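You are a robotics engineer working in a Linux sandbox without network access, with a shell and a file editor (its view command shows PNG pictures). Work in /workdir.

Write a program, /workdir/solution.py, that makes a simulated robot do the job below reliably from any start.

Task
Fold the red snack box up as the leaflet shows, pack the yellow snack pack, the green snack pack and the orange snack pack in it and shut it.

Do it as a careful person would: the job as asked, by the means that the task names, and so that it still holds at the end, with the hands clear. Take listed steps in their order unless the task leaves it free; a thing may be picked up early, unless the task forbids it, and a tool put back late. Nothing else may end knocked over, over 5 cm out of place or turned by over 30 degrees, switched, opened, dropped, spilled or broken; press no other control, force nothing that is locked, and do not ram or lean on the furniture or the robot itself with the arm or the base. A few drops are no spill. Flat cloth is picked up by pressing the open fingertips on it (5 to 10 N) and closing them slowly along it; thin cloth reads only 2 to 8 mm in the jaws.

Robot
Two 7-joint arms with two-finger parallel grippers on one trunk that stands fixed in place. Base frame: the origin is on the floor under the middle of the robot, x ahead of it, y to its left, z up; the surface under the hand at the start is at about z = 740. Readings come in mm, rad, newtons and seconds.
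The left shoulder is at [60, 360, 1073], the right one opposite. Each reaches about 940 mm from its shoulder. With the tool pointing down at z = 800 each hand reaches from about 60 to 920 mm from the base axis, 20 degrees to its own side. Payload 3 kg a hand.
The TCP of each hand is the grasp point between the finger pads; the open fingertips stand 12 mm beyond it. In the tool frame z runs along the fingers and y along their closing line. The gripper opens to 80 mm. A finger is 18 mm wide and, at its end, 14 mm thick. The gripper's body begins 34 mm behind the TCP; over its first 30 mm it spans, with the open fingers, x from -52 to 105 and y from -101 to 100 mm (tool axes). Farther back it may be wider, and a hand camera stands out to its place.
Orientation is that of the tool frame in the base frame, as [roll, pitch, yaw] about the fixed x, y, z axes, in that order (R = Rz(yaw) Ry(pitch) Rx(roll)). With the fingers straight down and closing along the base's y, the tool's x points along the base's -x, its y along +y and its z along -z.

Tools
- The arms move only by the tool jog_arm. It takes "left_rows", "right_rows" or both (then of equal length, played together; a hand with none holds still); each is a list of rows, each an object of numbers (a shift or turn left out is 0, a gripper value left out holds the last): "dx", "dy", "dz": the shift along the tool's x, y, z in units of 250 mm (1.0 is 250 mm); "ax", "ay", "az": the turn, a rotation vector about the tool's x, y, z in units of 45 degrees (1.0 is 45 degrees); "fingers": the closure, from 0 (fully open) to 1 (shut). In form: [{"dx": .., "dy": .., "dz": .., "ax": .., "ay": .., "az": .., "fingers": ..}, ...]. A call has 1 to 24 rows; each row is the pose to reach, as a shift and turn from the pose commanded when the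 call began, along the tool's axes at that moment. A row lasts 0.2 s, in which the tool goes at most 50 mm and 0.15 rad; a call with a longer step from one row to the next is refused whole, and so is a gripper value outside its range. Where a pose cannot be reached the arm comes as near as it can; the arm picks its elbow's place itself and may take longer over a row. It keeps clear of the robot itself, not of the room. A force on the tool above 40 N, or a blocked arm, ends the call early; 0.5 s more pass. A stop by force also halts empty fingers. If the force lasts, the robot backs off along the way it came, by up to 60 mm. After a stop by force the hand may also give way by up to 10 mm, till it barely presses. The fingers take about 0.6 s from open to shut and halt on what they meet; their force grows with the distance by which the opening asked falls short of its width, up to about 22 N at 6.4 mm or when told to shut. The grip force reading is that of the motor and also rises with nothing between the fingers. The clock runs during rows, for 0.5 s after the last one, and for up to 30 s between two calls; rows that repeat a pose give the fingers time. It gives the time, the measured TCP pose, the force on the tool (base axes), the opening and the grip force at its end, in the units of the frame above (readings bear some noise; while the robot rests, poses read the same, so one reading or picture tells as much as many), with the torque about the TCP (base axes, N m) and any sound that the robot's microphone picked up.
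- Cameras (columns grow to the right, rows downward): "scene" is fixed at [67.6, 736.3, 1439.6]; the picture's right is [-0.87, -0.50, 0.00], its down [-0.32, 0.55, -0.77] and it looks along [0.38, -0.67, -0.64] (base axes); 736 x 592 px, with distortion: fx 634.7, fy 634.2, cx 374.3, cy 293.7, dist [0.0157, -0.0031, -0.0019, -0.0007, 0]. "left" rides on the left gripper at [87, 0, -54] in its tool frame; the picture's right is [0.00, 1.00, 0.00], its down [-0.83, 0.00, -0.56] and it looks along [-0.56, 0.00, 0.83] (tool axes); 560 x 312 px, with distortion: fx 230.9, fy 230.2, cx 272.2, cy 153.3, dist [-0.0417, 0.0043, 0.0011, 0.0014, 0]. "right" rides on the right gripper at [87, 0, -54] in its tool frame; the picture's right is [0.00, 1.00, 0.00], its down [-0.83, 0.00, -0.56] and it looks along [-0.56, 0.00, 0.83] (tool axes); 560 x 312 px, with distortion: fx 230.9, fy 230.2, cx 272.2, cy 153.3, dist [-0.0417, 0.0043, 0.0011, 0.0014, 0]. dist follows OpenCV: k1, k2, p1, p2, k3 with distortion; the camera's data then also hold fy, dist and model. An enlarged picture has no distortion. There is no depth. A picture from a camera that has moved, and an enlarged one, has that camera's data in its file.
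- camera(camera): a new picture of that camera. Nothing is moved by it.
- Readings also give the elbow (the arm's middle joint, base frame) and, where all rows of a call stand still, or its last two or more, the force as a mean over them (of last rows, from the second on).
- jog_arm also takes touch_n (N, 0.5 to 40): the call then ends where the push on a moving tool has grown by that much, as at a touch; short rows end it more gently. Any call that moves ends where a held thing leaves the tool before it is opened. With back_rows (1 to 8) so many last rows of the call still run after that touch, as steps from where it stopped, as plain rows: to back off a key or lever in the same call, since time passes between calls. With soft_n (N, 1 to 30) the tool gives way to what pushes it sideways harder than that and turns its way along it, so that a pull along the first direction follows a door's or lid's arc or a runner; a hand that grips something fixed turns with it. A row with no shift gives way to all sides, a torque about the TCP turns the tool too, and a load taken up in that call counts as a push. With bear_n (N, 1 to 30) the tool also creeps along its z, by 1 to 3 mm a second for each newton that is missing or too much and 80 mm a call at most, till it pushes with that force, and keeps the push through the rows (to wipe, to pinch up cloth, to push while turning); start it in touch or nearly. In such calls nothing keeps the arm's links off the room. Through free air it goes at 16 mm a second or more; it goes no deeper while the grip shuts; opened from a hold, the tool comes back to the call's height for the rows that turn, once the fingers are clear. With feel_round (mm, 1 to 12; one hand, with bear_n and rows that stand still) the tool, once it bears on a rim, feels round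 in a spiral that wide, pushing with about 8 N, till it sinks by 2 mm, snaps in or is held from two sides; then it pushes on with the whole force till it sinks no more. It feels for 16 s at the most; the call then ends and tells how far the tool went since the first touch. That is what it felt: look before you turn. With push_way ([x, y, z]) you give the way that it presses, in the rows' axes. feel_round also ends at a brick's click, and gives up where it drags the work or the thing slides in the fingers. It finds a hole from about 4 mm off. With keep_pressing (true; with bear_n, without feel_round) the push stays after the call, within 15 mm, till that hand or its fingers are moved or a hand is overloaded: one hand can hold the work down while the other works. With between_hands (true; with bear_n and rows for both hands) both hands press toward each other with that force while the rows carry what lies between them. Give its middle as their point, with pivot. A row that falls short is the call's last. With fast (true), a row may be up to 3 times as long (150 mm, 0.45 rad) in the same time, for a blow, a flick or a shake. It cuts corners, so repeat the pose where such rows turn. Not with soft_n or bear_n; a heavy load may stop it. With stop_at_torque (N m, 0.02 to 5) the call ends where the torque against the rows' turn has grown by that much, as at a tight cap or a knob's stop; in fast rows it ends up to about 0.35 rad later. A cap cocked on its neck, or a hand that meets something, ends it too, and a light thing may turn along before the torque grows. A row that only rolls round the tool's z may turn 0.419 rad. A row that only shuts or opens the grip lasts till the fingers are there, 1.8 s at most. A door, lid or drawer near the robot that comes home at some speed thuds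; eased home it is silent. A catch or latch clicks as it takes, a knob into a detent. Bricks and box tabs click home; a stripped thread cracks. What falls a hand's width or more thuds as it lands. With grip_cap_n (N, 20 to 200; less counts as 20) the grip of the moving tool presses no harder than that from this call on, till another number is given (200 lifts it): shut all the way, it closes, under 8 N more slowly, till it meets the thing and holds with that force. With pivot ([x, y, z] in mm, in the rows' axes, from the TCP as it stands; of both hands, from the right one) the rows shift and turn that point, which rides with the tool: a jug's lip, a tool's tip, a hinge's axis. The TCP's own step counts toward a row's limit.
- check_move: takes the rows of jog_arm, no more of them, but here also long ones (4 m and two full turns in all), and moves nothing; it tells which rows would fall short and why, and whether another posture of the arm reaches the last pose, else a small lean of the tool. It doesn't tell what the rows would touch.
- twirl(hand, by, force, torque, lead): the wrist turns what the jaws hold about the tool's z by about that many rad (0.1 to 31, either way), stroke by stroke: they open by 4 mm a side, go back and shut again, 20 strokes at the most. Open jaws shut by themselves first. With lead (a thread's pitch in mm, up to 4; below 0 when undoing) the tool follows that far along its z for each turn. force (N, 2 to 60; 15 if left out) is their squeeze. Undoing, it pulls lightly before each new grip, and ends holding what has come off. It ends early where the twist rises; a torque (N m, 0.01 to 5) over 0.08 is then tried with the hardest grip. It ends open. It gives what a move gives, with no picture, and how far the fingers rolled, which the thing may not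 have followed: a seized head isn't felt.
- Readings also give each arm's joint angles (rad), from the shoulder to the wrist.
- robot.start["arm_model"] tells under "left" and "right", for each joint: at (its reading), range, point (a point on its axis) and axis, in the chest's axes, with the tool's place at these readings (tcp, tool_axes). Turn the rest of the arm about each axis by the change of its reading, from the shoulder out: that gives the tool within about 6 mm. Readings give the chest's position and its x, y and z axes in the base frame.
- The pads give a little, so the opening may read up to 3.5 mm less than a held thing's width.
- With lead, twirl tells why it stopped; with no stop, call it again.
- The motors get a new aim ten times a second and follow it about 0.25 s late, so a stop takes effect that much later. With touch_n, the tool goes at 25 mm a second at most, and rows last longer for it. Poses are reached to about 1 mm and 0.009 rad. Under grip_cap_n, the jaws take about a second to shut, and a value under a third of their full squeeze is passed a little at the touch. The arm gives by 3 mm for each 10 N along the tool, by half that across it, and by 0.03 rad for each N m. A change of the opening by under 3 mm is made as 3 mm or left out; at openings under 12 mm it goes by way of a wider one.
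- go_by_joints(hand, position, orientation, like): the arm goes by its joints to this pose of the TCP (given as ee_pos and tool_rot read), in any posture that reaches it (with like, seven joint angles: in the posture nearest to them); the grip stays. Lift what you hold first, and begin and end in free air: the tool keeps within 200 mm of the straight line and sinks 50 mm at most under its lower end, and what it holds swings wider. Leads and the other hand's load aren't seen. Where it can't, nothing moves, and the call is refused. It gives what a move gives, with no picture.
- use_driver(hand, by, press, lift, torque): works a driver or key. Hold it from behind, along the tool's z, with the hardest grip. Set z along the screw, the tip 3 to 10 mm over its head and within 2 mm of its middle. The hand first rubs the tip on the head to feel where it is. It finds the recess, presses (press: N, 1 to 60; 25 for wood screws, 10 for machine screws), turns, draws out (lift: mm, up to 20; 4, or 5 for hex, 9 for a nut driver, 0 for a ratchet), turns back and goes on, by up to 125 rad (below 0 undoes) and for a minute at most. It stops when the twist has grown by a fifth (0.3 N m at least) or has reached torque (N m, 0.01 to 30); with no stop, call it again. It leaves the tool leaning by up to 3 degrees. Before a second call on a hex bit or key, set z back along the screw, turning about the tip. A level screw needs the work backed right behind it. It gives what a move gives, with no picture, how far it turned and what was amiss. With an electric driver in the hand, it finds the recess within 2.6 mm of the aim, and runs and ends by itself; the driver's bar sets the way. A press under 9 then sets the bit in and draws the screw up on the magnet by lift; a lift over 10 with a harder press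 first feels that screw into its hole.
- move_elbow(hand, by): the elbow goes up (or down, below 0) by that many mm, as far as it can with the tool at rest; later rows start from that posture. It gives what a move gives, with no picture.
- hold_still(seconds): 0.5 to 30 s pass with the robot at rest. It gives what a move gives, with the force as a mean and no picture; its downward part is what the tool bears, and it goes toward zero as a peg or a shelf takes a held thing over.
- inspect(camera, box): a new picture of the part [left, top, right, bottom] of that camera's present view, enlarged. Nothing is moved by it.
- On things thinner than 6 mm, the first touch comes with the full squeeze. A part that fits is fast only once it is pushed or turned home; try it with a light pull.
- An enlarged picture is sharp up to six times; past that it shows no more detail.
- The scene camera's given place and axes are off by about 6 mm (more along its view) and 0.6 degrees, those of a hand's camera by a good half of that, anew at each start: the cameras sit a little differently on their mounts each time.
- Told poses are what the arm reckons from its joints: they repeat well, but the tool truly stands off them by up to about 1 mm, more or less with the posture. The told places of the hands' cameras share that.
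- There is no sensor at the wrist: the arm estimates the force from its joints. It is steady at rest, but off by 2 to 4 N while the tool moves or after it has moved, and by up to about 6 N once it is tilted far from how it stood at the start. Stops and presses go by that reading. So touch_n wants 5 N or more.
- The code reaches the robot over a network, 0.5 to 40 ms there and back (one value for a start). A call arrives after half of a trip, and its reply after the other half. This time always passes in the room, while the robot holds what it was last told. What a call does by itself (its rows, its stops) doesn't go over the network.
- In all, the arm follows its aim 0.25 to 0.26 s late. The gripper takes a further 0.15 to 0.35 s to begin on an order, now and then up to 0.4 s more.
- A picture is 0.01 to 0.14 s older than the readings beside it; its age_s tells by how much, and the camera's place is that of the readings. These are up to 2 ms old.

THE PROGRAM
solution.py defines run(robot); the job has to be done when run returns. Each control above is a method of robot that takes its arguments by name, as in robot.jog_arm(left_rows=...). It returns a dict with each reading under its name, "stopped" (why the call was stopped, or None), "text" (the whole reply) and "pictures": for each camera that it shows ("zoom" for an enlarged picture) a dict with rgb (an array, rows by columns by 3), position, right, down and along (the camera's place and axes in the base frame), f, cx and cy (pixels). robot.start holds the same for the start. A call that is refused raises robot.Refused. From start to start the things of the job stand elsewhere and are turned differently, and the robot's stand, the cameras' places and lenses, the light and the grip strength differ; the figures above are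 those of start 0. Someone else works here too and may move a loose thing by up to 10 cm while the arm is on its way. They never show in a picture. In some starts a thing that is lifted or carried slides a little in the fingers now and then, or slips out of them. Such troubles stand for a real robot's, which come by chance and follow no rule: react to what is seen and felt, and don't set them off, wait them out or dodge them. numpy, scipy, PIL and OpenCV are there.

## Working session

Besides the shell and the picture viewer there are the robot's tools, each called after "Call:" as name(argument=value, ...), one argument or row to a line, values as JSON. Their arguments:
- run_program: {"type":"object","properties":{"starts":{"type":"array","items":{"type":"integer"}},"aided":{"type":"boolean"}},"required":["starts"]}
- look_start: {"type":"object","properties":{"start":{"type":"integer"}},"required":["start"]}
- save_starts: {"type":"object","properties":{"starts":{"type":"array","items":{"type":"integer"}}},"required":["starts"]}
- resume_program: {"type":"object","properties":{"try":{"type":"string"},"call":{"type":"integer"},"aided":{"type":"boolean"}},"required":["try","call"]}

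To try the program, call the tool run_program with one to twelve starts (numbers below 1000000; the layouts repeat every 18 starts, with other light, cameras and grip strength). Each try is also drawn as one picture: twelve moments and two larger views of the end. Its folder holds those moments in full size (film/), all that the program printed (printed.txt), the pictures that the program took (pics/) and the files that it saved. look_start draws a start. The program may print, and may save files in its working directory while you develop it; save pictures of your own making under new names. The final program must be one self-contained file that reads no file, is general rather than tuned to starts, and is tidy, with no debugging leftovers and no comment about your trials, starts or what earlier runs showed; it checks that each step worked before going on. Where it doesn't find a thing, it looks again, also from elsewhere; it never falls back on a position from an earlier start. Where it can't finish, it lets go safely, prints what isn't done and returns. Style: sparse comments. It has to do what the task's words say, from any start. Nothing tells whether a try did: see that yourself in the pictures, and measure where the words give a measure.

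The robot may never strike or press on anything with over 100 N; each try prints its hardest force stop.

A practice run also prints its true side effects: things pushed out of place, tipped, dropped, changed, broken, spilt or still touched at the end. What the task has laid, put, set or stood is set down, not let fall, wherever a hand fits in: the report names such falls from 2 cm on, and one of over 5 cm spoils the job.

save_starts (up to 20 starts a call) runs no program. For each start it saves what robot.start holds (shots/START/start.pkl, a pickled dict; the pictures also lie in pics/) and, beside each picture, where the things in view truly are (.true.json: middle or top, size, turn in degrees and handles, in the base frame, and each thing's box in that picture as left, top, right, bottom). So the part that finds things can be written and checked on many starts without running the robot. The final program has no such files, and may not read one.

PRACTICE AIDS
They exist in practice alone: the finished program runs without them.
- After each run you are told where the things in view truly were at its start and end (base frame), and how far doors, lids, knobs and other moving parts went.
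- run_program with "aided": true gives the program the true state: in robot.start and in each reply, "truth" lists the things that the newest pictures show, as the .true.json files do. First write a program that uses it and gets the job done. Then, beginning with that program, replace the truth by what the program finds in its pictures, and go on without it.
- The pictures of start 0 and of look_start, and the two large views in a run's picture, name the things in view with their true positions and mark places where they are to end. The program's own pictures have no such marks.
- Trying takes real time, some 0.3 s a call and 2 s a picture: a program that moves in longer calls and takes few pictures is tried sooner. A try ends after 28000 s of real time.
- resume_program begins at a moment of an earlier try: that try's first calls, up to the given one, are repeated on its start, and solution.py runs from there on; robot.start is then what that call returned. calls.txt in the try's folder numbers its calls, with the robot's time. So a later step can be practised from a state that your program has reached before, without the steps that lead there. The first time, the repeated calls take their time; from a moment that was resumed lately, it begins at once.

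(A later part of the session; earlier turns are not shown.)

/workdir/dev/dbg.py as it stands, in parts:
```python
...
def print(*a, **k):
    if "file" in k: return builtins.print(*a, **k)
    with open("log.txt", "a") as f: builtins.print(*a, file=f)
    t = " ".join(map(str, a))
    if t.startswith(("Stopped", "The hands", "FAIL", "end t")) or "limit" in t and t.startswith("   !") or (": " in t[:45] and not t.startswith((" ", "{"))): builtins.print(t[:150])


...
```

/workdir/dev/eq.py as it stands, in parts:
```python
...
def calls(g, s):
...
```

```bash
cd /workdir; sed -n 860,1290p solution.py
```

```text
def lift_lid(b, F, start):
    """The right hand lifts the lid by a wing, so that the left gets a finger under it."""
    def wing(a, height=22, gap=0):
        return F.pose((-81.5, *on_lid(*bend(a), 95, -height)), 90, (0, -12 - a), gap)

    b.go({"right": [wing(start, 110, 22)], "left": [F.pose((LID_U, 400, 110 + 4 * start), 0, (0, 30), 80)]})
    for h in HANDS:
        b.swing(h, b.shifted(h))
    b.move("right", [wing(start, 50, 22)])
    b.move("right", [wing(start, 22, 22)], 10)
    b.grip("right", 0)
    b.move("right", [wing(a) for a in np.linspace(start, 15, 8)[1:]])
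    if not 1.2 < b.opening("right") < 5:
        raise Trouble("the wing isn't between the fingers")
    p, R, gap = lid_finger(F, 15, 7)
    b.move("left", [(p + F.R @ vec(0, 40, 10), R, gap), (p, R, gap)], 25)
    b.move("left", [lid_finger(F, 15.3)], 3)
    b.grip("right", 20)
    b.move("right", [wing(15, 80, 20)], 25)


def reach_lid(b, F, a):
    """Brings the left hand behind a lid that stands up by more than a."""
    p, R, gap = lid_finger(F, a)
    b.fly("left", F.pose((LID_U, 400, 280), 0, (0, 30)))
    b.move("left", [(p - 70 * R[:, 2] + 50 * Z, R, gap), (p - 70 * R[:, 2], R, gap)])
    b.move("left", [(p, R, gap)], 12)


def crease_back(b, F, start):
    pinch_front(b, F, -35)
    b.move("left", [lid_finger(F, a) for a in np.arange(start + 2, 62, 3)])
    b.move("left", [lid_finger(F, a) for a in np.linspace(64, 112, 15)])
    b.wait(3)
    b.move("left", [lid_finger(F, a) for a in np.linspace(108, 62, 12)])
    free_front(b)


def straddle(F, lid, back=0.0, wall=True):
    """The left hand with its front finger on the lid and its rear one behind the back wall."""
    e = 90 - lid
    depth = (on_lid(90, lid, 0, 1.5) - (93.3, 38)) @ vec(*cs(e))[::-1]
    tilt = np.degrees(np.arcsin(depth / 80))
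    p = vec(93.3, 38) + 80 * vec(-cs(e + tilt)[0], cs(e + tilt)[1]) + back * vec(cs(e)[0], -cs(e)[1])
    return F.pose((LID_U, *p), 0, (0, e + (tilt if wall else -2)), 80, (0, -40, 12))


def close_lid(b, F, start):
    """The left hand brings the lid down; the right keeps the box from sliding, then steers the flap in."""
    def guide(v, z, lean=20):
        return F.pose((0, v, z), 90, (0, -lean), 80, (-9, 0, 12))

    def steer(lid):
        return guide(np.interp(lid, (68, 76, 79, 83), (-72, -75, -75, -78)), np.interp(lid, (68, 76), (84, 61)))

    def slide(k):
        return F.pose((LID_U, *on_lid(90, 45 + 17 * k, 132 - 72 * k, 1.5)), 0, (0, 66 - 38 * k), 80, (0, 54, 12))

    b.move("right", [guide(-110, 90), guide(-104, 47, 42)])
    b.move("right", [guide(-93.5, 47, 42)], 5)
    b.move("left", [lid_finger(F, a) for a in np.linspace(start, 135, 20)])
    b.move("left", [slide(k) for k in np.linspace(0.1, 1, 10)])
    b.move("left", [straddle(F, 62, -78, False), straddle(F, 66, 12, False)], 10)
    b.move("left", [straddle(F, 67, 12), straddle(F, 68)], 4)
    b.move("right", [guide(-112, 52, 42), guide(-112, 90), guide(-100, 90)], 20)
    b.move("right", [guide(-88, 89), guide(-72, 84)], 3)
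    for angles in (range(69, 77), range(77, 84)):
        b.go({"left": [straddle(F, a) for a in angles], "right": [steer(a) for a in angles]})
    b.move("right", [guide(-100, 63), guide(-130, 110)], 15)
    b.move("left", [straddle(F, a) for a in range(84, 94)])
    b.shift("left", F.R @ vec(0, 1, 8), 2)
    b.shift("left", F.R @ vec(0, 10, 25), 4)
    b.shift("left", F.R @ vec(0, 120, 100))


# ---------------------------------------------------------------- the job

PLACE = ("x", "y", "yaw")
SIDES = ("near side", "far side")
EARS = {(su, sv): f"{END[su]} {wall} ear" for su in END for sv, wall in ((-1, "front"), (1, "back"))}
# distance, yaw and lean of the hands' looks at the box
LOOKS = {"left": ((320, 0, (22, 0)), (420, 0, (20, 0)), (340, -90, (0, -15))),
         "right": ((320, 90, (0, 15)), (400, 90, (0, 0)), (340, 180, (-15, 0)))}
# the same for the flat blank and for the packs, each after the v that is looked at
SURVEY = (("left", -40, 320, 0, (22, 0)), ("left", 200, 320, 0, (14, 0)), ("left", 0, 300, -90, (0, -15)),
          ("left", 40, 320, -180, (0, 0)), ("right", -40, 320, 90, (0, 15)), ("right", -200, 320, 180, (-15, 0)),
          ("right", -90, 300, 90, (0, 0)))
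SEARCH = ((-290, 350, 90, (0, 20)), (-290, 380, 180, (-15, 0)), (-260, 350, 90, (0, 0)), (-420, 380, 90, (0, 15)),
          (0, 380, 90, (0, 15)))


def handy(x):
    """The greatest y at which the right hand has easy reach over the whole tray."""
    return np.interp(x, (500, 600), (150, 70))


class Job:
    def __init__(self, robot):
        self.b = Bot(robot)
        self.box = {"x": 500.0, "y": 100.0, "z": TABLE + BOARD[2], "yaw": 0.0}
        self.board = None
        self.packs = {}

    @property
    def F(self):
        return Frame((self.box["x"], self.box["y"], self.box["z"]), self.box["yaw"])

    def views(self, hand, target, *looks):
        """A view of the target for each look (distance, yaw, lean) that the arm can take."""
        self.b.park("left" if hand == "right" else "right")
        for look in looks:
            with suppress(Trouble):
                self.b.fly(hand, aim(target, *look))
                yield self.b.look(hand)

    def fit(self, view, panels=(), or_else=()):
        # Till the survey is made, a free height takes up the camera's error.
        free = PLACE + panels + (() if self.board else ("z",))
        fits = [fit_box([view], {**self.box, **dict(zip(panels, angles))}, free) for angles in ((), *or_else)]
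        if max(share for _, share in fits) < 0.88:
            fits += [fit_box([view], search_box(view, state, panels), free) for state, _ in fits]
        fits[1:] = [fit for fit in fits[1:] if all(-15 < fit[0][name] < 135 or "ear" in name for name in panels)]
        state, share = min(fits, key=lambda fit: view.mismatch(fit[0]) + 2000 * (fit is not fits[0]))
        if share > 0.8:
            self.box = {**state, "z": self.box["z"]}
        return share > 0.8

    def see(self, *panels, hand="left", v=40, first=0, or_else=()):
        """Brings the box's place and the angles of these panels up to date; or_else lists other angles to expect."""
        for look in (LOOKS[hand] * 2)[first:]:
            before = self.F
            for view in self.views(hand, before.world((0, v, 0)), look):
                if self.fit(view, panels, or_else) and np.linalg.norm(self.F.o - before.o) < 40:
                    return view
        raise Trouble("the box is not to be made out")

    def let_go(self):
        """Frees the hands; one that holds the card down does so till the other is clear."""
        b = self.b
        if b.holder:
            with suppress(Trouble):
                b.bear(b.holder, 15, keep_pressing=True)
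        for h in sorted(HANDS, key=lambda h: h == b.holder):
            if b.pose(h)[0][2] < 900:
                if h != b.holder:
                    with suppress(Trouble):
                        if b.opening(h) > 1.2:
                            b.grip(h, min(80, b.opening(h) + 45))
                        b.shift(h, -45 * b.cmd[h][1][:, 2], 15)
                try:
                    b.release(h)
                except Trouble:
                    with suppress(Trouble):
                        b.shift(h, vec(20, np.sign(SHOULDER[h][1]) * 60, 40), 20)
                        b.release(h)

    def repeat(self, what, act, done, tries=3, whole=False):
        """Acts until `done` finds the step done. With `whole`, one that got done by a mishap is done over once."""
        for left in reversed(range(tries)):
            mishap = False
            try:
                act()
            except Trouble as why:
                print(f"{what}: {why}")
                self.let_go()
                mishap = True
            if done():
                if not (mishap and whole and left):
                    return
                whole = False
        raise Trouble(f"could not {what}")

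    def survey(self):
        """Finds the blank and the board. The flat blank, seen from many sides, also shows how the cameras sit."""
        for target in ((500, 150), (500, -20), (620, 150), (440, 300)):
            overview = list(self.views("left", vec(*target, self.box["z"]), (430, 0, (12, 0))))
            if any(map(self.fit, overview)):
                break
        self.see()
        self.box["z"] = feel_board(self.b, self.F)
        for _ in range(3):
            views = [view for hand, v, *look in SURVEY for view in self.views(hand, self.F.world((0, v, 0)), look)]
            state, share = fit_box(views, self.box, PLACE, HANDS)
            contrast, board = find_board(overview + views, self.F.o)
            if share > 0.9 and contrast > 0.45:
                self.box, self.board = state, board
                return
            self.see()
        raise Trouble("the blank on its board is not to be made out")

    def spot(self, name, views):
        """Goes through the views until one shows the whole pack; tells whether it was seen at all."""
        self.packs.pop(name, None)
        best = 0
        for view, centre, reach in views:
            for other in PACKS:
                P, score = find_pack(view, other, centre, reach)
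                if other == name and score > best:
                    self.packs[name], best = P, score
                elif other != name and P and (score == 1 or other not in self.packs):
                    self.packs[other] = P
            if best == 1:
                break
        return best > 0

    def search(self, name):
        places = [(self.F.world((0, v, 0)), look) for v, *look in SEARCH]
        views = ((view, at, 320) for at, look in places for view in self.views("right", at, look))
        if name not in self.packs and not self.spot(name, views):
            raise Trouble(f"the {name} pack is not to be found")
        return self.packs[name]

    def close_in(self, name):
        """Brings the right hand over a pack; returns the pack's frame as seen from there."""
        for _ in range(3):
            P = self.search(name)
            leans = ((0, 0), (0, 22 if P.o[1] < 50 else -15), (22 if P.o[0] < 470 else -22, 0))
            looks = [(230, wrap(P.yaw, 90, 180), lean) for lean in leans]
            if self.spot(name, ((view, P.o, 200) for view in self.views("right", P.o, *looks))):
                return self.packs[name]
        raise Trouble(f"the {name} pack is not to be made out")

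    def work_place(self, room, lane=0):
        """A place for the box that is clear of the leaflet and in easy reach, with the packs `room` before its middle
        and `lane` more where a finger has to come down."""
        self.packs.clear()
        u, v, _ = self.board.local(np.vstack([self.search(name).world(PACK_RIM) for name in PACKS])).T
        near = np.clip(392 - self.board.o[0], -70, -48)
        least = (v + room + lane * (np.abs(u - near) < 45)).max()
        liked = self.board.local((self.box["x"], min(self.box["y"], handy(self.board.o[0] + near)), 0))[1]
        return self.board.sub((near, max(least, liked), 0), 0)

    def place_blank(self):
        goal = self.work_place(212, 34)

        def drag():
            u, v, _ = goal.local(self.F.o)
            clear = goal.sub((0, max(v, 0), 0), 0)
            drag_blank(self.b, [self.F, clear.sub((u, 0, 0), self.F.yaw - goal.yaw), clear, goal])
            self.box.update(x=goal.o[0], y=goal.o[1], yaw=goal.yaw)

        def there():
            self.see()
            u, v, _ = goal.local(self.F.o)
            return abs(u) < 10 and -5 < v < 20 and abs(self.F.yaw - goal.yaw) < 4

        if not there():
            self.repeat("draw the blank clear", drag, there, 5)

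    def stand_up(self, su, kind, v, hinge, width, least):
        name = f"{END[su]} {kind}"
        loose = (EARS[su, -1], EARS[su, 1]) if kind == "side" else ()

        def upright():
            self.box.update({name: 85, **dict.fromkeys(loose, -30)})
            self.see(name, *loose, v=max(v, 0) + 20, or_else=[(0, 0, 0)])
            return self.box[name] > least

        self.repeat(f"stand the {name} up", lambda: fold_lengthwise(self.b, self.F, su, v, hinge, width), upright)

    def fold_sides(self):
        for su in END:
            self.stand_up(su, "side", -30, 86.5, 48.5, 78)

    def see_ears(self, names):
        self.box.update(dict.fromkeys(names, 90))
        for k in (0, 2, 1):
            view = self.see(*SIDES, v=0, first=k)
            angles = {name: ear_angle(view, self.box, name) for name in names}
            self.box.update({name: angle or -30 for name, angle in angles.items()})
            names = [name for name in names if angles[name] is None]
            if not names:
                return

    def fold_ears(self):
        shares = {"right": [(-1, -1), (1, -1)], "left": [(1, 1)]}
        in_reach = np.linalg.norm(self.F.world((-66, 125, 0))[:2] - SHOULDER["right"]) < 812
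        shares["right" if in_reach else "left"].append((-1, 1))
        self.box.update(dict.fromkeys(EARS.values(), -30))
        for h, corners in shares.items():
            def due():
                return [(*corner, self.box[EARS[corner]]) for corner in corners if self.box[EARS[corner]] < 78]

            def turned():
                self.see_ears([EARS[corner] for corner in corners])
                return not due()

            self.repeat("turn the ears in", lambda: fold_ears(self.b, h, self.F, due()), turned)

    def fold_front(self):
        def locked():
            self.box.update(front=90, rim=90, inner=90)
            self.see("front", "rim", "inner", v=0, or_else=((0, 0, 0), (45, 50, 40)))
            return self.b.clicked and self.box["front"] > 82 and self.box["rim"] + self.box["inner"] > 150

        def lock():
            if self.box.get("front", 90) < 28:
                # It has stayed flat: a pack may have come to lie in the way.
                self.place_blank()
            if not self.b.clicked or self.box["front"] < 82:
                fold_front(self.b, self.F, self.box.get("front", 0) > 28)
            if locked():
                seat_front(self.b, self.F)

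        self.repeat("lock the front wall", lock, locked, 5, whole=True)

    def fetch(self, name):
        """Grips a pack; one that is hemmed in, or gives no hold where it lies, is drawn free first."""
        missed = None
        for _ in range(3):
            P = self.close_in(name)
            walls = self.F.world(TRAY_RIM)
            obstacles = np.vstack([Q.world(PACK_RIM) for Q in self.packs.values() if Q is not P] + [walls])
            room, offset, gap = plan_grip(P, obstacles)
            if room <= -2:
                # It may lie on top of the others.
                room, offset, gap = plan_grip(P, walls)
            if room > -2 and not (missed and np.linalg.norm(P.o - missed.o) < 12):
                on_board = (np.abs(self.board.local(P.o)[:2]) < vec(*BOARD[:2]) / 2).all()
                if grip_pack(self.b, P, offset, gap, 0 if on_board else -BOARD[2]):
                    return P, offset
                missed = P
            else:
                ends = {s: P.sub((0, 40 * s, 0), 0) for s in (-1, 1)}
                merit = {s: (plan_grip(Q, obstacles)[0], -np.linalg.norm(Q.o - self.F.o)) for s, Q in ends.items()}
                draw_pack(self.b, P, max(merit, key=merit.get), self.F)
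                missed = None
        raise Trouble("the fingers get no hold")

    def stow(self, name, v, goal):
        def carry():
            carry_pack(self.b, *self.fetch(name), self.F, v)

        def place():
            return self.F.local(self.packs[name].o)

        def lies_inside():
            views = ((self.see(hand="right", v=0, first=k), self.F.o + 3 * Z, 150) for k in range(3))
            return (self.spot(name, views) and abs(place()[0]) < 11 and -51 < place()[1] < 75
                    and abs(wrap(self.packs[name].yaw - self.F.yaw, 0, 180)) < 12)

        self.repeat(f"pack the {name} pack", carry, lies_inside, 6, whole=True)
        self.repeat(f"push the {name} pack home", lambda: push_pack(self.b, self.F, place()[1], goal),
                    lambda: lies_inside() and place()[1] < goal + 10)

    def pack(self):
        if self.box["y"] > handy(self.box["x"]) + 20:
            self.move_tray(*self.work_place(150).o[:2])
        for name, v, goal in zip(PACKS, (26, 26, 60), (-44, 0, 44)):
            self.stow(name, v, goal)

    def move_tray(self, x, y):
        goal = Frame((x, y, self.box["z"]), self.board.yaw)

        def draw():
            draw_tray(self.b, self.F, goal)
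            self.box.update(x=x, y=y, yaw=goal.yaw)

        def there():
            self.see(v=150)
            return np.linalg.norm(self.F.o - goal.o) < 15

        if np.linalg.norm(self.F.o - goal.o) > 15:
            self.repeat("draw the tray into reach", draw, there)

    def fold_lid(self):
        x, y, _ = self.board.o
        self.move_tray(x - 70, max(y - 265, -80))
        for su in END:
            self.stand_up(su, "wing", 205, 82, 39, 85)

        def creased():
            self.box["flap"] = 70
            self.see("flap", v=230, or_else=[(0,)])
            return self.box["flap"] > 58

        self.repeat("crease the flap", lambda: crease_flap(self.b, self.F), creased)
        if self.box["x"] < 420:
            self.move_tray(min(x + 10, 460), self.box["y"])

    def shut(self):
        def close():
            a = raised(self.box)
            if a < 20:
                lift_lid(self.b, self.F, a)
                a = 15
            else:
                a = min(a - 4, 135)
                reach_lid(self.b, self.F, a)
            if a < 58:
                crease_back(self.b, self.F, a)
                a = 64
            close_lid(self.b, self.F, a)

        def closed():
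            self.box.update(back=88, lid=92, flap=88)
            self.see("back", "lid", "flap", v=0, first=1, or_else=((0, 0, 70), (30, 5, 70), (45, 45, 70), (85, 50, 70)))
            return self.box["back"] + self.box["lid"] > 175

        self.repeat("shut the lid", close, closed, 4)


def run(robot):
    job = Job(robot)
    steps = [("find the blank", job.survey), ("draw the blank clear", job.place_blank),
             ("fold the sides", job.fold_sides), ("fold the ears", job.fold_ears),
             ("lock the front wall", job.fold_front), ("pack the snacks", job.pack),
             ("fold the wings and the flap", job.fold_lid), ("shut the lid", job.shut)]
    try:
        while steps:
            steps[0][1]()
            steps.pop(0)
    except Exception as why:
        print(f"Stopped: {why}. Not done: {', '.join(name for name, _ in steps)}.")
    try:
        job.let_go()
        for h in HANDS:
            job.b.park(h)
    except Trouble as why:
        print(f"The hands are not parked: {why}")
```

```bash
cd /workdir; ls runs/075_start115 runs/075_start115/film; cat runs/075_start115/printed.txt; head -20 runs/075_start115/calls.txt; wc -l runs/075_start11*/calls.txt; grep -n -i -E "limit|stop|force" runs/075_start115/calls.txt | head
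```

```text
runs/075_start115:
calls.txt
film
film.png
pics
printed.txt
solution.py

runs/075_start115/film:
00_0s.png
01_34s.png
02_62s.png
03_104s.png
04_151s.png
05_220s.png
06_280s.png
07_385s.png
08_532s.png
09_691s.png
10_769s.png
11_862s.png
1 2.5 s go_by_joints
2 4.1 s go_by_joints
3 4.1 s camera
4 5.6 s go_by_joints
5 5.6 s camera
6 7.7 s jog_arm
7 10.4 s jog_arm
8 11.6 s jog_arm
9 12.9 s jog_arm
10 14.4 s go_by_joints
11 14.4 s camera
12 16.6 s go_by_joints
13 16.6 s camera
14 19.3 s go_by_joints
15 19.3 s camera
16 22.7 s go_by_joints
17 22.7 s camera
18 26.1 s go_by_joints
19 28.6 s go_by_joints
20 28.6 s camera
  410 runs/075_start114/calls.txt
  406 runs/075_start115/calls.txt
  448 runs/075_start116/calls.txt
  409 runs/075_start117/calls.txt
  424 runs/075_start118/calls.txt
  436 runs/075_start119/calls.txt
 2533 total
```

View /workdir/runs/075_start115/film.png

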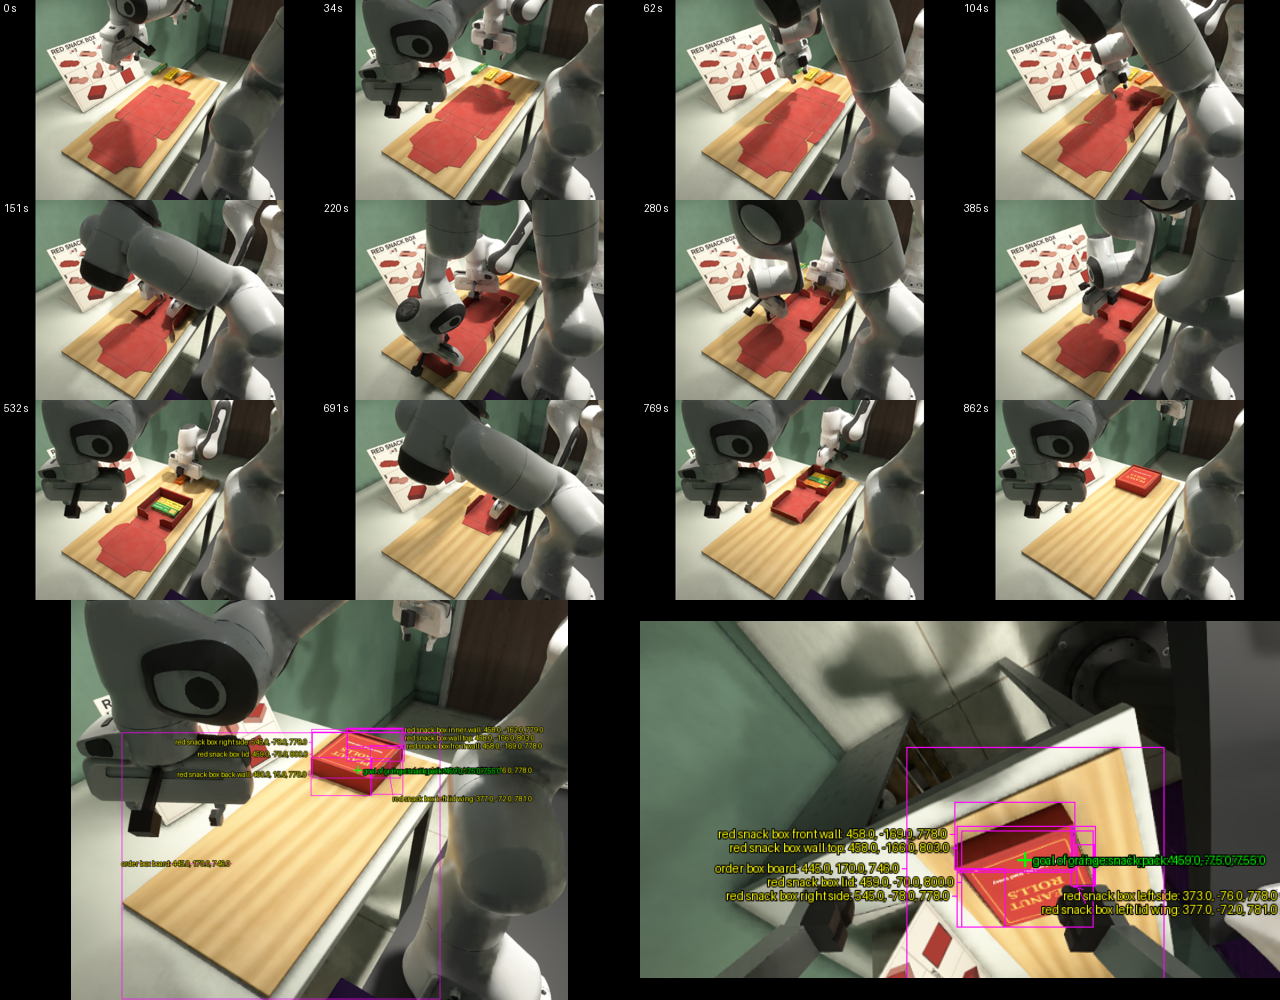

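```bash
cd /workdir; cat dev/dbg.py; cat dev/b.sh; cat dev/main.py; grep -rn "limit" runs/07[1-4]*/log.txt | cut -c1-330 | head -40
```

```text
SHORT = {"left side": "nS", "right side": "fS", "left front ear": "nFE", "right front ear": "fFE", "left back ear": "nBE", "right back ear": "fBE",
         "front wall": "FW", "wall top": "WT", "inner wall": "IW", "back wall": "BW", "lid": "LID", "left lid wing": "nW", "right lid wing": "fW", "lid flap": "FL"}


import builtins
def print(*a, **k):
    if "file" in k: return builtins.print(*a, **k)
    with open("log.txt", "a") as f: builtins.print(*a, file=f)
    t = " ".join(map(str, a))
    if t.startswith(("Stopped", "The hands", "FAIL", "end t")) or "limit" in t and t.startswith("   !") or (": " in t[:45] and not t.startswith((" ", "{"))): builtins.print(t[:150])


def _trace(self, part, opts):
    self.ncall = getattr(self, "ncall", 0) + 1
    t = self.now["text"]
    head = t[:t.find("t: ")].strip() if not t.startswith("t: ") else ""
    tail = [l for l in t.split("\n") if not l.startswith(("t:", "left_", "right_", "chest", "left joints", "right joints"))]
    msg = " ".join(l for l in tail if not l.startswith("stops so far"))
    if "bear_n" in opts and not self.now["stopped"]: msg = t[t.find("heard"):].split("\n")[0] if "heard" in t else ""
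    if "held thing left" in msg and len(msg) < 125: msg = "(left tool)"
    E = self.__dict__.setdefault("E", {})
    with open("joints.txt", "a") as f:
        for h in part: f.write("%.1f %s %s\n" % (self.now["t"], h, " ".join("%.3f" % x for x in (*self.now[h + "_joint angles"], *self.now[h + "_elbow"], *self.pose(h)[0], *yaw_lean(self.pose(h)[1], h)))))
    for h in HANDS:
        e = np.array(self.now[h + "_elbow"]); p = self.pose(h)[0]
        sh = vec(60, 360 if h == "left" else -360, 1073); w = p - 210 * self.pose(h)[1][:, 2]
        ax = (w - sh) / np.linalg.norm(w - sh); r = e - sh - ax * ((e - sh) @ ax); up = Z - ax * ax[2]
        sw = np.degrees(np.arctan2(np.cross(up, r) @ ax, up @ r)) * (-1 if h == "left" else 1)
        if abs(sw) > 40 and abs(sw - E.get(h, 0)) > 10:
            print("   elbow t=%.0f %s swing %.0f at %s" % (self.now["t"], h, sw, e.round())); E[h] = sw
    if "heard" in t: print("   HEARD", t[t.find("heard"):].split("\n")[0]); msg = msg.replace("heard", "")
    if "passed its limit" in msg: msg = msg[:msg.find("(the read")] + " L%s R%s" % (self.force("left"), self.force("right"))
    if msg and msg != "(left tool)" and "click" not in msg and not ("touch_n" in opts and "as much as was asked" in msg and len(msg) < 175):
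        print("   ! t=%.1f" % self.now["t"], msg[:260])
    for h, v in part.items():
        e = self.pose(h)[0] - v[-1][0]
        if not self.now["stopped"] and np.linalg.norm(e) > 16:
            print("   ! t=%.1f" % self.now["t"], h, "off by", e, "F", self.force(h))
Bot.trace = _trace


def truth(b):
    T = b.__dict__.setdefault("T", {})
    b.fresh = set()
    for t in b.now.get("truth") or []:
        n = t["name"].replace("red snack box ", "").replace("order box ", "").replace("red snack ", "").replace(" snack pack", "")
        T[n] = t; b.fresh.add(n)
    return T


def true_frame(b):
    t = truth(b)["box"]
    return Frame((t["centre"][0], t["centre"][1], 752), t["yaw"])


GAPS = True
def st(b, tag, h=None, F=None, tip=TIP):
    T = truth(b); L0 = b.__dict__.setdefault('L0', {})
    s = "%s t=%.0f" % (tag, b.now["t"])
    if h:
        s += " %s F%s" % ((F or ROOM).local(b.point(h, tip)), b.force(h))
        if GAPS: s += " gap %.1f/%.0fN" % (b.opening(h), b.now[h + "_grasp_force"])
    if "box" in T:
        s += " box %d,%d,%d y%d t%d" % (*T["box"]["centre"], T["box"]["yaw"], T["box"]["tilt"])
    s += " " + " ".join("%s=%.0f" % (SHORT[n], T[n]["now"]) for n in SHORT if n in b.fresh and (abs(T[n]["now"] - L0.get(n, 0)) > 1.5 or tag == "end"))
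    L0.update({n: T[n]["now"] for n in SHORT if n in b.fresh and abs(T[n]["now"] - L0.get(n, 0)) > 1.5})
    if "lid" in b.fresh and "back wall" not in b.fresh and "box" in T:
        p = true_frame(b).local(T["lid"]["centre"]); L = T["lid"]["now"]
        s += " bw~%.0f" % (np.degrees(np.arctan2(p[2] - 1.5, p[1] - 91.8) - np.arctan2(86.5 * cs(L)[1], 49 + 86.5 * cs(L)[0])))
    print(s)


def snap(b, at=None, size=200, cam="scene"):
    if at is None:
        b.now.update(b.robot.camera(camera=cam))
        return b.now["pictures"][cam]
    if not hasattr(b, "scene"):
        b.scene = b.robot.start.get("pictures", {}).get("scene") or snap(b)
    c = b.scene
    d = np.asarray(at, float) - c["position"]
    z = d @ c["along"]
    u, v = c["cx"] + c["f"] * (d @ c["right"]) / z, c["cy"] + c["f"] * (d @ c["down"]) / z
    r = c["f"] * size / z
    box = [max(0, u - r), max(0, v - 0.8 * r), min(736, u + r), min(592, v + 0.8 * r)]
    b.now.update(b.robot.inspect(camera="scene", box=[int(x) for x in box]))
    return b.now["pictures"]["zoom"]


from scipy.spatial import cKDTree


def _box(x, y, z, s=7):
    g = [np.linspace(a, c, max(2, int((c - a) / s) + 1)) for a, c in (x, y, z)]
    P = np.stack(np.meshgrid(*g, indexing="ij"), -1)
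    m = np.ones(P.shape[:3], bool); m[1:-1, 1:-1, 1:-1] = False
    return P[m]


_a = np.radians(np.arange(0, 360, 10))
_BODY = np.vstack([_box((-30, 30), (-101, 101), (-100, -34)), _box((-52, -30), (-25, 25), (-100, -34)), _box((30, 115), (-22, 22), (-90, -45))] +
                  [np.c_[55 * np.cos(_a), 55 * np.sin(_a), np.full(36, z)] for z in range(-270, -100, 10)])


def hand_points(p, R, gap):
    f = [_box((-9, 9), sorted((s * gap / 2, s * (gap / 2 + w))), z, 5) for s in (-1, 1) for w, z in ((14, (-8, 12)), (25, (-34, -20)))]
    return p + np.vstack([_BODY] + f) @ R.T


def _clear(self, part):
    worst = (1e9, 0)
    n = len(next(iter(part.values())))
    for k in sorted(set(range(0, n, 3)) | {n - 1}):
        P = []
        for h in HANDS:
            p, R, g = part[h][k] if h in part else (*self.pose(h), None)
            P.append((p, R, self.now[h + "_opening"] if g is None else g))
        if np.linalg.norm(P[0][0] - P[1][0]) > 400: continue
        d = cKDTree(hand_points(*P[0])).query(hand_points(*P[1]), distance_upper_bound=40)[0].min()
        worst = min(worst, (d, k))
    if worst[0] < 6: print("   HANDS %.0f mm apart, row %d, t=%.1f" % (*worst, self.now["t"]))


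def _trace2(self, part, opts):
    _trace(self, part, opts); _clear(self, part)
Bot.trace = _trace2


def tag(b, name):
    pass


np.set_printoptions(precision=1, suppress=True)
Bot.force = lambda self, h: np.array(self.now[h + "_ft_force"], float)
_call = Bot.call
def _call2(self, tool, **a):
    self.n = getattr(self, "n", 0) + 1
    _call(self, tool, **a); truth(self)
Bot.call = _call2
import pickle, copy
LOG = []
_look = Bot.look
def _look2(self, h):
    v = _look(self, h)
    LOG.append(dict(hand=h, cam=v.c, pose=self.pose(h), gap=self.opening(h), mount=self.mounts[h].copy(), truth=copy.deepcopy(truth(self)), n=self.n, stage=getattr(self, "stage", "")))
    return v
Bot.look = _look2
NAMES = {n.replace("left", "near").replace("right", "far").replace("lid wing", "wing").replace("lid flap", "flap").replace("front wall", "front").replace("wall top", "rim").replace("inner wall", "inner").replace("back wall", "back"): n for n in SHORT}


def seen(job, view, state, share, panels):
    b = job.b; T = truth(b)
    LOG[-1].update(before=dict(job.box), state=dict(state), share=share, panels=panels)
    s = "SEE#%d %s share %.2f at %.1f %.1f %.1f" % (len(LOG) - 1, view.hand[0], share, state["x"], state["y"], state["yaw"])
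    if "box" in T:
        s += " err %.1f %.1f %.1f" % (state["x"] - T["box"]["centre"][0], state["y"] - T["box"]["centre"][1], state["yaw"] - T["box"]["yaw"])
    print(s, " ".join("%s=%.0f(%s)" % (SHORT[NAMES[n]], state[n], "%.0f" % T[NAMES[n]]["now"] if NAMES[n] in T else "?") for n in panels))


def rep(job, what):
    T = truth(job.b)
    if what == "board":
        t = T.get("board"); print("board", job.board.o, job.board.yaw, t and (t["centre"], t["yaw"]))
    elif what == "ears":
        print("EARS", " ".join("%s=%.0f(%.0f)" % (SHORT[NAMES[n]], job.box[n], T[NAMES[n]]["now"] if NAMES[n] in T else -999) for n in EARS.values()))
    else:
        print("PACKS#%d" % (len(LOG) - 1), " | ".join("%s %s" % (n[0], job.F.local(P.o)[:2].round()) + (" err %s %.0f" % ((P.o - T[n]["centre"])[:2].round(), wrap(P.yaw - T[n]["yaw"], 0, 180)) if n in T else "") for n, P in job.packs.items()))


def fail(job):
    st(job.b, "FAIL call %d" % job.b.n); snap(job.b, job.F.world((0, 50, 40)), 260)


def mark(job, name):
    b = job.b; b.stage = name
    print("=== %s call %d t=%.0f" % (name, getattr(b, "n", 0), b.now["t"]))
    print("#STATE", repr(dict(step=name, box={k: round(float(v), 2) for k, v in job.box.items()}, mounts={h: m.round(3).tolist() for h, m in b.mounts.items()},
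                          board=job.board and (job.board.o.round(1).tolist(), job.board.yaw), packs={n: (P.o.round(1).tolist(), round(P.yaw, 1)) for n, P in job.packs.items()})), file=open("states.txt", "a"))


RESUME = None
def resume(job, steps):
    if RESUME:
        job.box = dict(RESUME["box"]); job.board = Frame(*RESUME["board"]); job.packs = {n: Frame(*p) for n, p in RESUME["packs"].items()}
        for h in HANDS: job.b.mounts[h][:] = RESUME["mounts"][h]
        steps = steps[[n for n, _ in steps].index(RESUME["step"]):]
    if PRE: steps = [("pre", lambda: PRE(job))] + steps
    return steps[:[n for n, _ in steps].index(UNTIL) + 1] if UNTIL else steps
UNTIL = PRE = None


def finish(job):
    snap(job.b, job.F.world((0, 0, 30)), 170); st(job.b, "end")
    pickle.dump(LOG, open("views.pkl", "wb"))


FAULTS = []
_st = st
def st(b, tag, *a):
    _st(b, tag, *a)
    if FAULTS and tag.startswith(FAULTS[0]):
        raise Trouble("injected at " + FAULTS.pop(0))


def tp(job):
    T = truth(job.b)
    print("   true", " | ".join("%s %s y%d t%d" % (n[0], job.F.local(T[n]["centre"]).round(), T[n]["yaw"], T[n]["tilt"]) for n in PACKS if n in T))


DROPS = []
_carry = carry_pack
def carry_pack(b, P, offset, F, v):
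    drop = DROPS and DROPS.pop(0)
    if drop:
        b.move("right", [b.shifted("right", 70 * Z), F.pose((*drop[:2], 72), drop[2])], 25)
        b.grip("right", 60)
        raise Trouble("injected drop at %s" % (drop,))
    _carry(b, P, offset, F, v)
#!/bin/bash
# b.sh [run step] [until]: debug build, optionally resuming a step of a run
cd /workdir/dev
cat lib.py see.py fold.py pack.py lid.py job.py dbg.py main.py > ../solution.py
if [ -n "$1" ]; then
  d=$(ls -d ../runs/$1* | head -1)
  echo "RESUME = $(grep "'step': '$2" $d/states.txt | head -1 | cut -c8-)" >> ../solution.py
  grep "=== $2" $d/log.txt $d/printed.txt -h -s
fi
[ -n "$3" ] && echo "UNTIL = '$3'" >> ../solution.py
python3 -m py_compile ../solution.py

_inner = run
def run(robot):
    try: _inner(robot)
    except Exception:
        pickle.dump(LOG, open("views.pkl", "wb")); raise
runs/073_start109/log.txt:85:   ! t=415.6 stopped in row 3 (left hand): the force on the tool passed its limit at 40 N  L[ 0.2  0.8 -0.1] R[-2.4  1.   1.7]
runs/073_start109/log.txt:86:   ! t=416.4 stopped in row 2 (left hand): the force on the tool passed its limit at 40 N  L[-0.6  3.4  2.4] R[-1.7 -3.   1.3]
runs/073_start109/log.txt:87:lock the front wall: stopped in row 2 (left hand): the force on the tool passed its limit at 40 N (the readings are from after the stop); the commanded pose is now the measured one
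runs/073_start111/log.txt:58:   ! t=347.6 stopped in row 11 (left hand): the force on the tool passed its limit at 40 N  L[0.2 0.1 0.3] R[0.3 1.3 0.4]
```

```bash
cd /workdir; cat > /tmp/al.py <<'E'
import sys, difflib
def load(s):
    L=[l.split() for l in open(f"runs/075_start{s}/calls.txt")]
    out=[];t0=0
    for l in L:
        try: t=float(l[1])
        except: continue
        out.append((int(l[0]),t,round(t-t0,1)," ".join(l[3:])));t0=t
    return out
R={s:load(s) for s in range(114,120)}
for s in (115,117):
    print("=====",s)
    row=[]
    for n,t,d,tool in R[s]:
        row.append(f"{n}:{tool[:1]}{d}" if tool.startswith("jog") else tool[:1].upper())
    print(" ".join(row))
E
python3 /tmp/al.py
```

```text
===== 115
G G C G C 6:j2.1 7:j2.7 8:j1.2 9:j1.3 G C G C G C G C G G C G C G C G C G G C 30:j2.0 31:j2.9 32:j1.5 33:j2.4 34:j1.8 35:j1.3 G C G 39:j1.5 40:j2.5 41:j1.5 42:j3.9 43:j1.3 44:j2.5 45:j1.7 46:j2.7 47:j2.1 48:j2.7 49:j5.3 50:j4.0 H 52:j3.1 53:j1.2 54:j2.5 G 56:j1.7 57:j1.3 G C G G 62:j1.4 63:j3.1 64:j1.5 65:j1.9 66:j2.5 67:j1.7 68:j2.7 69:j1.7 70:j2.7 71:j5.4 72:j3.9 H 74:j3.1 75:j1.1 76:j1.7 G 78:j1.1 G 80:j1.9 C G 83:j1.3 84:j2.1 85:j1.5 86:j2.8 87:j1.7 88:j1.8 89:j5.3 90:j1.1 H 92:j2.5 93:j0.9 94:j1.1 95:j3.5 96:j1.9 97:j5.3 98:j1.8 H 100:j2.5 101:j1.1 102:j0.9 103:j4.1 104:j1.9 105:j5.3 106:j1.7 H 108:j2.5 109:j1.2 110:j1.0 111:j4.5 112:j1.3 113:j1.2 114:j1.7 G 116:j1.9 117:j1.6 G C G G 122:j1.5 123:j2.4 124:j1.5 125:j1.7 126:j2.0 127:j5.3 128:j1.1 H 130:j1.4 131:j1.7 132:j1.1 133:j0.9 134:j4.5 135:j1.3 136:j1.2 137:j1.5 G 139:j2.2 G 141:j1.9 C G 144:j1.5 145:j2.6 146:j1.5 147:j2.7 148:j1.9 149:j2.4 150:j2.0 151:j3.5 152:j2.5 153:j3.3 154:j1.5 155:j1.5 156:j1.4 157:j0.9 158:j0.9 159:j1.4 160:j1.4 161:j1.4 162:j1.0 163:j1.4 164:j1.9 165:j1.3 166:j1.3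 167:j0.9 168:j1.2 169:j0.7 170:j3.1 171:j1.5 172:j2.9 173:j0.7 174:j1.6 175:j2.5 176:j0.7 177:j2.1 178:j1.1 179:j1.5 180:j1.7 G 182:j1.5 183:j1.3 G C G 187:j3.4 188:j2.5 189:j2.1 190:j0.9 191:j1.7 192:j2.7 193:j2.1 194:j0.9 195:j1.7 G 197:j1.7 G C G G C 203:j1.7 204:j2.9 205:j2.7 206:j0.8 207:j1.5 208:j4.3 209:j5.3 210:j1.6 211:j1.5 212:j1.3 213:j1.4 G 215:j1.5 C G C G C 221:j5.9 222:j1.1 223:j1.9 224:j2.7 225:j0.9 226:j1.1 G 228:j1.9 C G C 232:j1.7 233:j2.9 234:j3.6 235:j0.8 236:j2.0 237:j4.9 238:j3.3 239:j1.5 240:j1.3 241:j1.1 G 243:j1.5 C 245:j4.1 246:j1.9 247:j1.7 248:j0.9 249:j1.2 G 251:j1.7 C G C 255:j1.8 256:j2.9 257:j2.8 258:j0.7 259:j1.5 260:j4.3 261:j5.3 262:j1.7 263:j1.5 264:j1.3 265:j1.4 G 267:j1.5 C G C 271:j4.0 272:j1.9 273:j1.5 274:j0.9 275:j1.1 G 277:j1.7 C 279:j4.1 280:j1.1 281:j1.5 282:j3.7 283:j1.3 284:j2.4 285:j1.3 G G C G 290:j1.3 291:j2.3 292:j1.6 293:j3.8 294:j1.5 295:j2.5 296:j1.7 297:j2.7 298:j1.7 299:j2.8 300:j5.3 301:j3.9 H 303:j3.1 304:j1.1 305:j2.5 G 307:j1.9 308:j1.3 G C G G 313:j1.3 314:j3.0 315:j1.5 316:j2.3 317:j2.4 318:j1.7 319:j2.7 320:j1.7 321:j2.5 322:j5.3 323:j3.9 H 325:j3.2 326:j1.1 327:j1.7 G 329:j1.2 G 331:j1.9 C 333:j2.8 G 335:j1.3 336:j2.6 337:j1.5 338:j1.3 339:j2.5 340:j1.7 341:j2.7 342:j1.7 343:j2.5 344:j5.3 345:j1.9 H 347:j3.2 348:j2.0 349:j1.7 G 351:j1.7 352:j1.5 G 354:j1.9 C G 357:j2.8 358:j1.2 359:j1.5 360:j1.7 361:j1.5 362:j2.1 363:j1.3 G G C 367:j4.2 G G 370:j0.9 371:j1.3 372:j1.5 373:j1.9 374:j1.7 375:j1.2 376:j1.3 377:j1.8 378:j3.5 379:j1.2 380:j1.5 381:j3.5 382:j3.5 H 384:j2.9 385:j1.5 386:j2.2 387:j3.7 388:j1.1 389:j4.5 390:j2.5 391:j2.5 392:j1.9 393:j1.5 394:j2.7 395:j2.2 396:j1.9 397:j1.7 398:j2.5 399:j1.5 400:j1.9 401:j1.3 402:j1.1 G G C G
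===== 117
G G C G C 6:j2.1 7:j2.3 8:j1.1 9:j1.4 G C G C G C G C G G C G C G C G C G G C 30:j1.9 31:j2.7 32:j1.5 33:j2.6 34:j1.1 35:j1.3 G C G 39:j1.3 40:j2.5 41:j1.5 42:j3.4 43:j1.3 44:j2.5 45:j1.7 46:j2.7 47:j1.9 48:j2.7 49:j5.3 50:j3.9 H 52:j3.2 53:j1.1 54:j1.8 G 56:j1.9 57:j1.4 G C G G 62:j1.4 63:j2.7 64:j1.5 65:j1.7 66:j2.2 67:j1.7 68:j2.7 69:j1.7 70:j2.7 71:j5.3 72:j3.9 H 74:j3.1 75:j1.1 76:j1.8 G 78:j1.1 G 80:j1.9 C G 83:j1.3 84:j1.7 85:j1.5 86:j3.4 87:j1.8 88:j2.6 89:j5.3 90:j1.1 H 92:j1.1 93:j2.1 94:j1.1 95:j0.9 96:j3.6 97:j1.9 98:j5.3 99:j1.1 H 101:j1.1 102:j2.1 103:j1.1 104:j0.9 105:j4.2 106:j2.0 107:j5.3 108:j1.7 H 110:j1.3 111:j2.1 112:j1.3 113:j0.9 114:j4.6 115:j1.3 116:j1.1 117:j1.8 G 119:j1.9 120:j1.5 G C G G 125:j1.2 126:j2.1 127:j1.5 128:j1.7 129:j2.1 130:j5.3 131:j1.8 H 133:j1.0 134:j2.1 135:j1.1 136:j0.9 137:j4.5 138:j1.3 139:j1.1 140:j1.7 G 142:j1.4 G 144:j1.9 C G 147:j1.6 148:j2.4 149:j1.5 150:j2.8 151:j1.9 152:j2.3 153:j1.8 154:j3.5 155:j2.4 156:j3.4 157:j1.7 158:j1.5 159:j1.4 160:j0.8 161:j1.2 162:j0.9 163:j0.9 164:j1.4 165:j0.9 166:j1.0 167:j1.1 168:j1.1 169:j1.1 170:j0.7 171:j1.7 172:j1.5 173:j1.2 174:j0.7 175:j1.9 176:j2.5 177:j0.7 178:j2.8 179:j1.1 180:j1.5 181:j1.7 G 183:j1.6 184:j1.3 G C G 188:j3.5 189:j2.1 190:j2.2 191:j1.0 192:j1.5 193:j2.9 194:j2.1 195:j1.0 196:j1.8 G 198:j1.7 G C G G C 204:j1.7 205:j2.9 206:j2.7 207:j0.7 208:j1.7 209:j4.7 210:j5.3 211:j1.9 212:j1.6 213:j1.3 214:j1.3 G 216:j1.5 C 218:j4.1 219:j1.9 220:j2.7 221:j0.9 222:j1.1 G 224:j1.7 C 226:j3.9 227:j1.9 228:j1.3 229:j1.1 230:j1.1 G 232:j1.7 C G C 236:j1.6 237:j2.9 238:j2.7 239:j0.7 240:j1.5 241:j4.3 242:j5.4 243:j1.6 244:j1.3 245:j1.3 246:j1.3 G 248:j1.7 C 250:j4.0 251:j1.9 252:j1.7 253:j0.9 254:j1.1 G 256:j1.9 C G C 260:j1.8 261:j2.9 262:j3.1 263:j0.6 264:j1.6 265:j5.0 266:j5.3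 267:j1.4 268:j1.3 269:j1.3 270:j1.3 G 272:j1.5 C 274:j3.9 275:j1.9 276:j1.5 277:j0.9 278:j1.1 G 280:j2.1 C 282:j4.2 283:j1.1 284:j1.5 285:j3.7 286:j1.5 287:j2.3 288:j1.3 G G C G 293:j1.3 294:j2.5 295:j1.5 296:j3.9 297:j1.3 298:j2.5 299:j1.7 300:j2.7 301:j1.9 302:j2.7 303:j5.3 304:j3.9 H 306:j3.1 307:j1.1 308:j2.5 G 310:j1.9 311:j1.3 G C G G 316:j1.3 317:j2.3 318:j1.5 319:j1.8 320:j2.1 321:j1.7 322:j2.8 323:j1.7 324:j2.5 325:j5.3 326:j3.9 H 328:j3.1 329:j1.1 330:j1.7 G 332:j1.1 G 334:j1.7 C 336:j2.8 G 338:j1.3 339:j2.9 340:j1.5 341:j1.3 342:j2.5 343:j1.7 344:j2.7 345:j1.7 346:j2.5 347:j5.3 348:j1.9 H 350:j3.1 351:j2.1 352:j1.7 G 354:j1.5 355:j1.5 G 357:j2.2 C G 360:j3.6 361:j1.1 362:j1.7 363:j1.7 364:j1.5 365:j2.5 366:j1.5 G G C 370:j3.5 G G 373:j0.9 374:j1.1 375:j1.7 376:j1.9 377:j1.7 378:j1.1 379:j1.5 380:j1.3 381:j3.5 382:j1.1 383:j1.5 384:j3.5 385:j3.6 H 387:j2.9 388:j1.5 389:j3.0 390:j3.7 391:j1.2 392:j4.5 393:j2.5 394:j2.5 395:j1.9 396:j1.5 397:j2.7 398:j2.1 399:j1.9 400:j1.7 401:j2.5 402:j1.5 403:j1.9 404:j1.3 405:j1.1 G G C G
```

```bash
cd /workdir; grep -h -o -E "stopped in row [0-9]+ \([a-z]+ hand\): the force on the tool passed its limit at [0-9]+ N.{0,60}" runs/*/log.txt runs/*/printed.txt | sed 's/stopped in row//; s/the force on the tool passed its limit at//' | awk '{print $4}' | sort -n | uniq -c; grep -n -B2 -A2 -E "limit at (4[4-9]|[5-9][0-9]|1[0-9][0-9])" runs/0[5-7]*/log.txt runs/0[5-7]*/printed.txt | cut -c1-260 | head -80
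```

```text
     49 40
      3 41
      1 42
      2 43
      2 44
      6 45
      1 46
      2 47
      4 48
      2 49
      3 53
      2 55
      1 56
      1 62
      1 65
      2 68
      1 252
runs/063_start7/log.txt-58-52 t=338 [ -12.  -157.4   62. ] F[-0.3 -0.2  3.2] gap 0.0/27N box 400,155,753 y-1 t0 WT=15
runs/063_start7/log.txt-59-out t=340 [ -11.5 -219.4    8.2] F[-0.8 -1.1  1.7] gap 0.0/28N box 400,155,753 y-1 t0 
runs/063_start7/log.txt:60:   ! t=342.6 stopped in row 9 (left hand): the force on the tool passed its limit at 45 N  L[ 0.  -0.2 -2.5] R[0.9 0.3 0.1]
runs/063_start7/log.txt:61:lock the front wall: stopped in row 9 (left hand): the force on the tool passed its limit at 45 N (the readings are from after the stop); the commanded pose is now the measured one
runs/063_start7/log.txt-62-FAIL call 157 t=343 box 401,158,754 y-1 t0 FW=4 WT=18 IW=2
runs/063_start7/log.txt-63-SEE#17 l share 0.85 at 400.0 158.5 -0.6 err 0.0 0.5 0.4 FW=2(1)
--
runs/053_start17/printed.txt-76-pinch 9.1 t=418 [-10.8 -88.7  13.3] F[ 0.3 -4.9  7.3] box 488,275,753 y0 t0 WT=70 IW=110
runs/053_start17/printed.txt-77-palm t=420 [-10.8 -88.4  13.2] F[ -4.2 -11.4  21.8] box 488,275,753 y0 t0 
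runs/053_start17/printed.txt:78:   ! t=421.5 stopped in row 1 (right hand): the force on the tool passed its limit at 68 N  L[-0.2 -1.1 -0.2] R[ 0.2 -0.4  0.4]
runs/053_start17/printed.txt:79:lock the front wall: stopped in row 1 (right hand): the force on the tool passed its limit at 68 N (the readings are from after the stop); the commanded pose is now the measured one
runs/053_start17/printed.txt-80-FAIL call 199 t=422 box 488,268,753 y0 t0 FW=88 WT=74 IW=80
runs/053_start17/printed.txt-81-   HEARD heard: thud
--
runs/055_start5/printed.txt-84-roll t=440 [-11.3 -97.5  54. ] F[ -5.5 -10.7  12.6] box 562,158,753 y-1 t0 FW=56 WT=54 IW=46
runs/055_start5/printed.txt-85-roll t=441 [-11.2 -91.   57. ] F[-10.3 -16.1  29.2] box 562,158,753 y-1 t0 FW=65 WT=34 IW=58
runs/055_start5/printed.txt:86:   ! t=442.3 stopped in row 2 (right hand): the force on the tool passed its limit at 45 N  L[-0.1  1.6  3.3] R[-0.3 -1.5  1. ]
runs/055_start5/printed.txt:87:lock the front wall: stopped in row 2 (right hand): the force on the tool passed its limit at 45 N (the readings are from after the stop); the commanded pose is now the measured one
runs/055_start5/printed.txt-88-FAIL call 214 t=442 box 564,168,754 y-1 t0 FW=62 IW=62
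runs/055_start5/printed.txt-89-SEE#18 l share 0.95 at 563.6 169.2 -1.2 err -0.4 1.2 -0.2 FW=46(52)
--
runs/055_start5/printed.txt-96-roll t=484 [-11.  -98.1  56.3] F[ -5.4 -11.6  18. ] box 564,168,753 y-1 t0 FW=56 IW=41
runs/055_start5/printed.txt-97-roll t=485 [-11.1 -91.   59.6] F[-12.8 -17.5  33.8] box 565,168,753 y-1 t0 FW=65 WT=46 IW=43
runs/055_start5/printed.txt:98:   ! t=485.6 stopped in row 2 (right hand): the force on the tool passed its limit at 47 N  L[1.5 1.4 1.3] R[-0.7 -2.6  4.5]
runs/055_start5/printed.txt:99:lock the front wall: stopped in row 2 (right hand): the force on the tool passed its limit at 47 N (the readings are from after the stop); the commanded pose is now the measured one
runs/055_start5/printed.txt-100-FAIL call 239 t=486 box 566,174,753 y-2 t0 FW=49 WT=63 IW=45
runs/055_start5/printed.txt-101-SEE#19 l share 0.95 at 566.1 174.7 -1.7 err 0.1 0.7 0.3 FW=31(42)
--
runs/063_start7/printed.txt-2-draw the blank clear: stopped in row 10 (left hand): the force on the tool passed its limit at 40 N (the readings are from after the stop); the comman
runs/063_start7/printed.txt-3-FAIL call 33 t=51 box 397,154,753 y0 t0 
runs/063_start7/printed.txt:4:   ! t=342.6 stopped in row 9 (left hand): the force on the tool passed its limit at 45 N  L[ 0.  -0.2 -2.5] R[0.9 0.3 0.1]
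runs/063_start7/printed.txt:5:lock the front wall: stopped in row 9 (left hand): the force on the tool passed its limit at 45 N (the readings are from after the stop); the commande
runs/063_start7/printed.txt-6-FAIL call 157 t=343 box 401,158,754 y-1 t0 FW=4 WT=18 IW=2
runs/063_start7/printed.txt-7-end t=884 box 456,-80,753 y-1 t0 nS=91 fS=90 nFE=90 fFE=90 FW=89 WT=84 IW=95 LID=95 nW=90 fW=95 FL=85 bw~88
```

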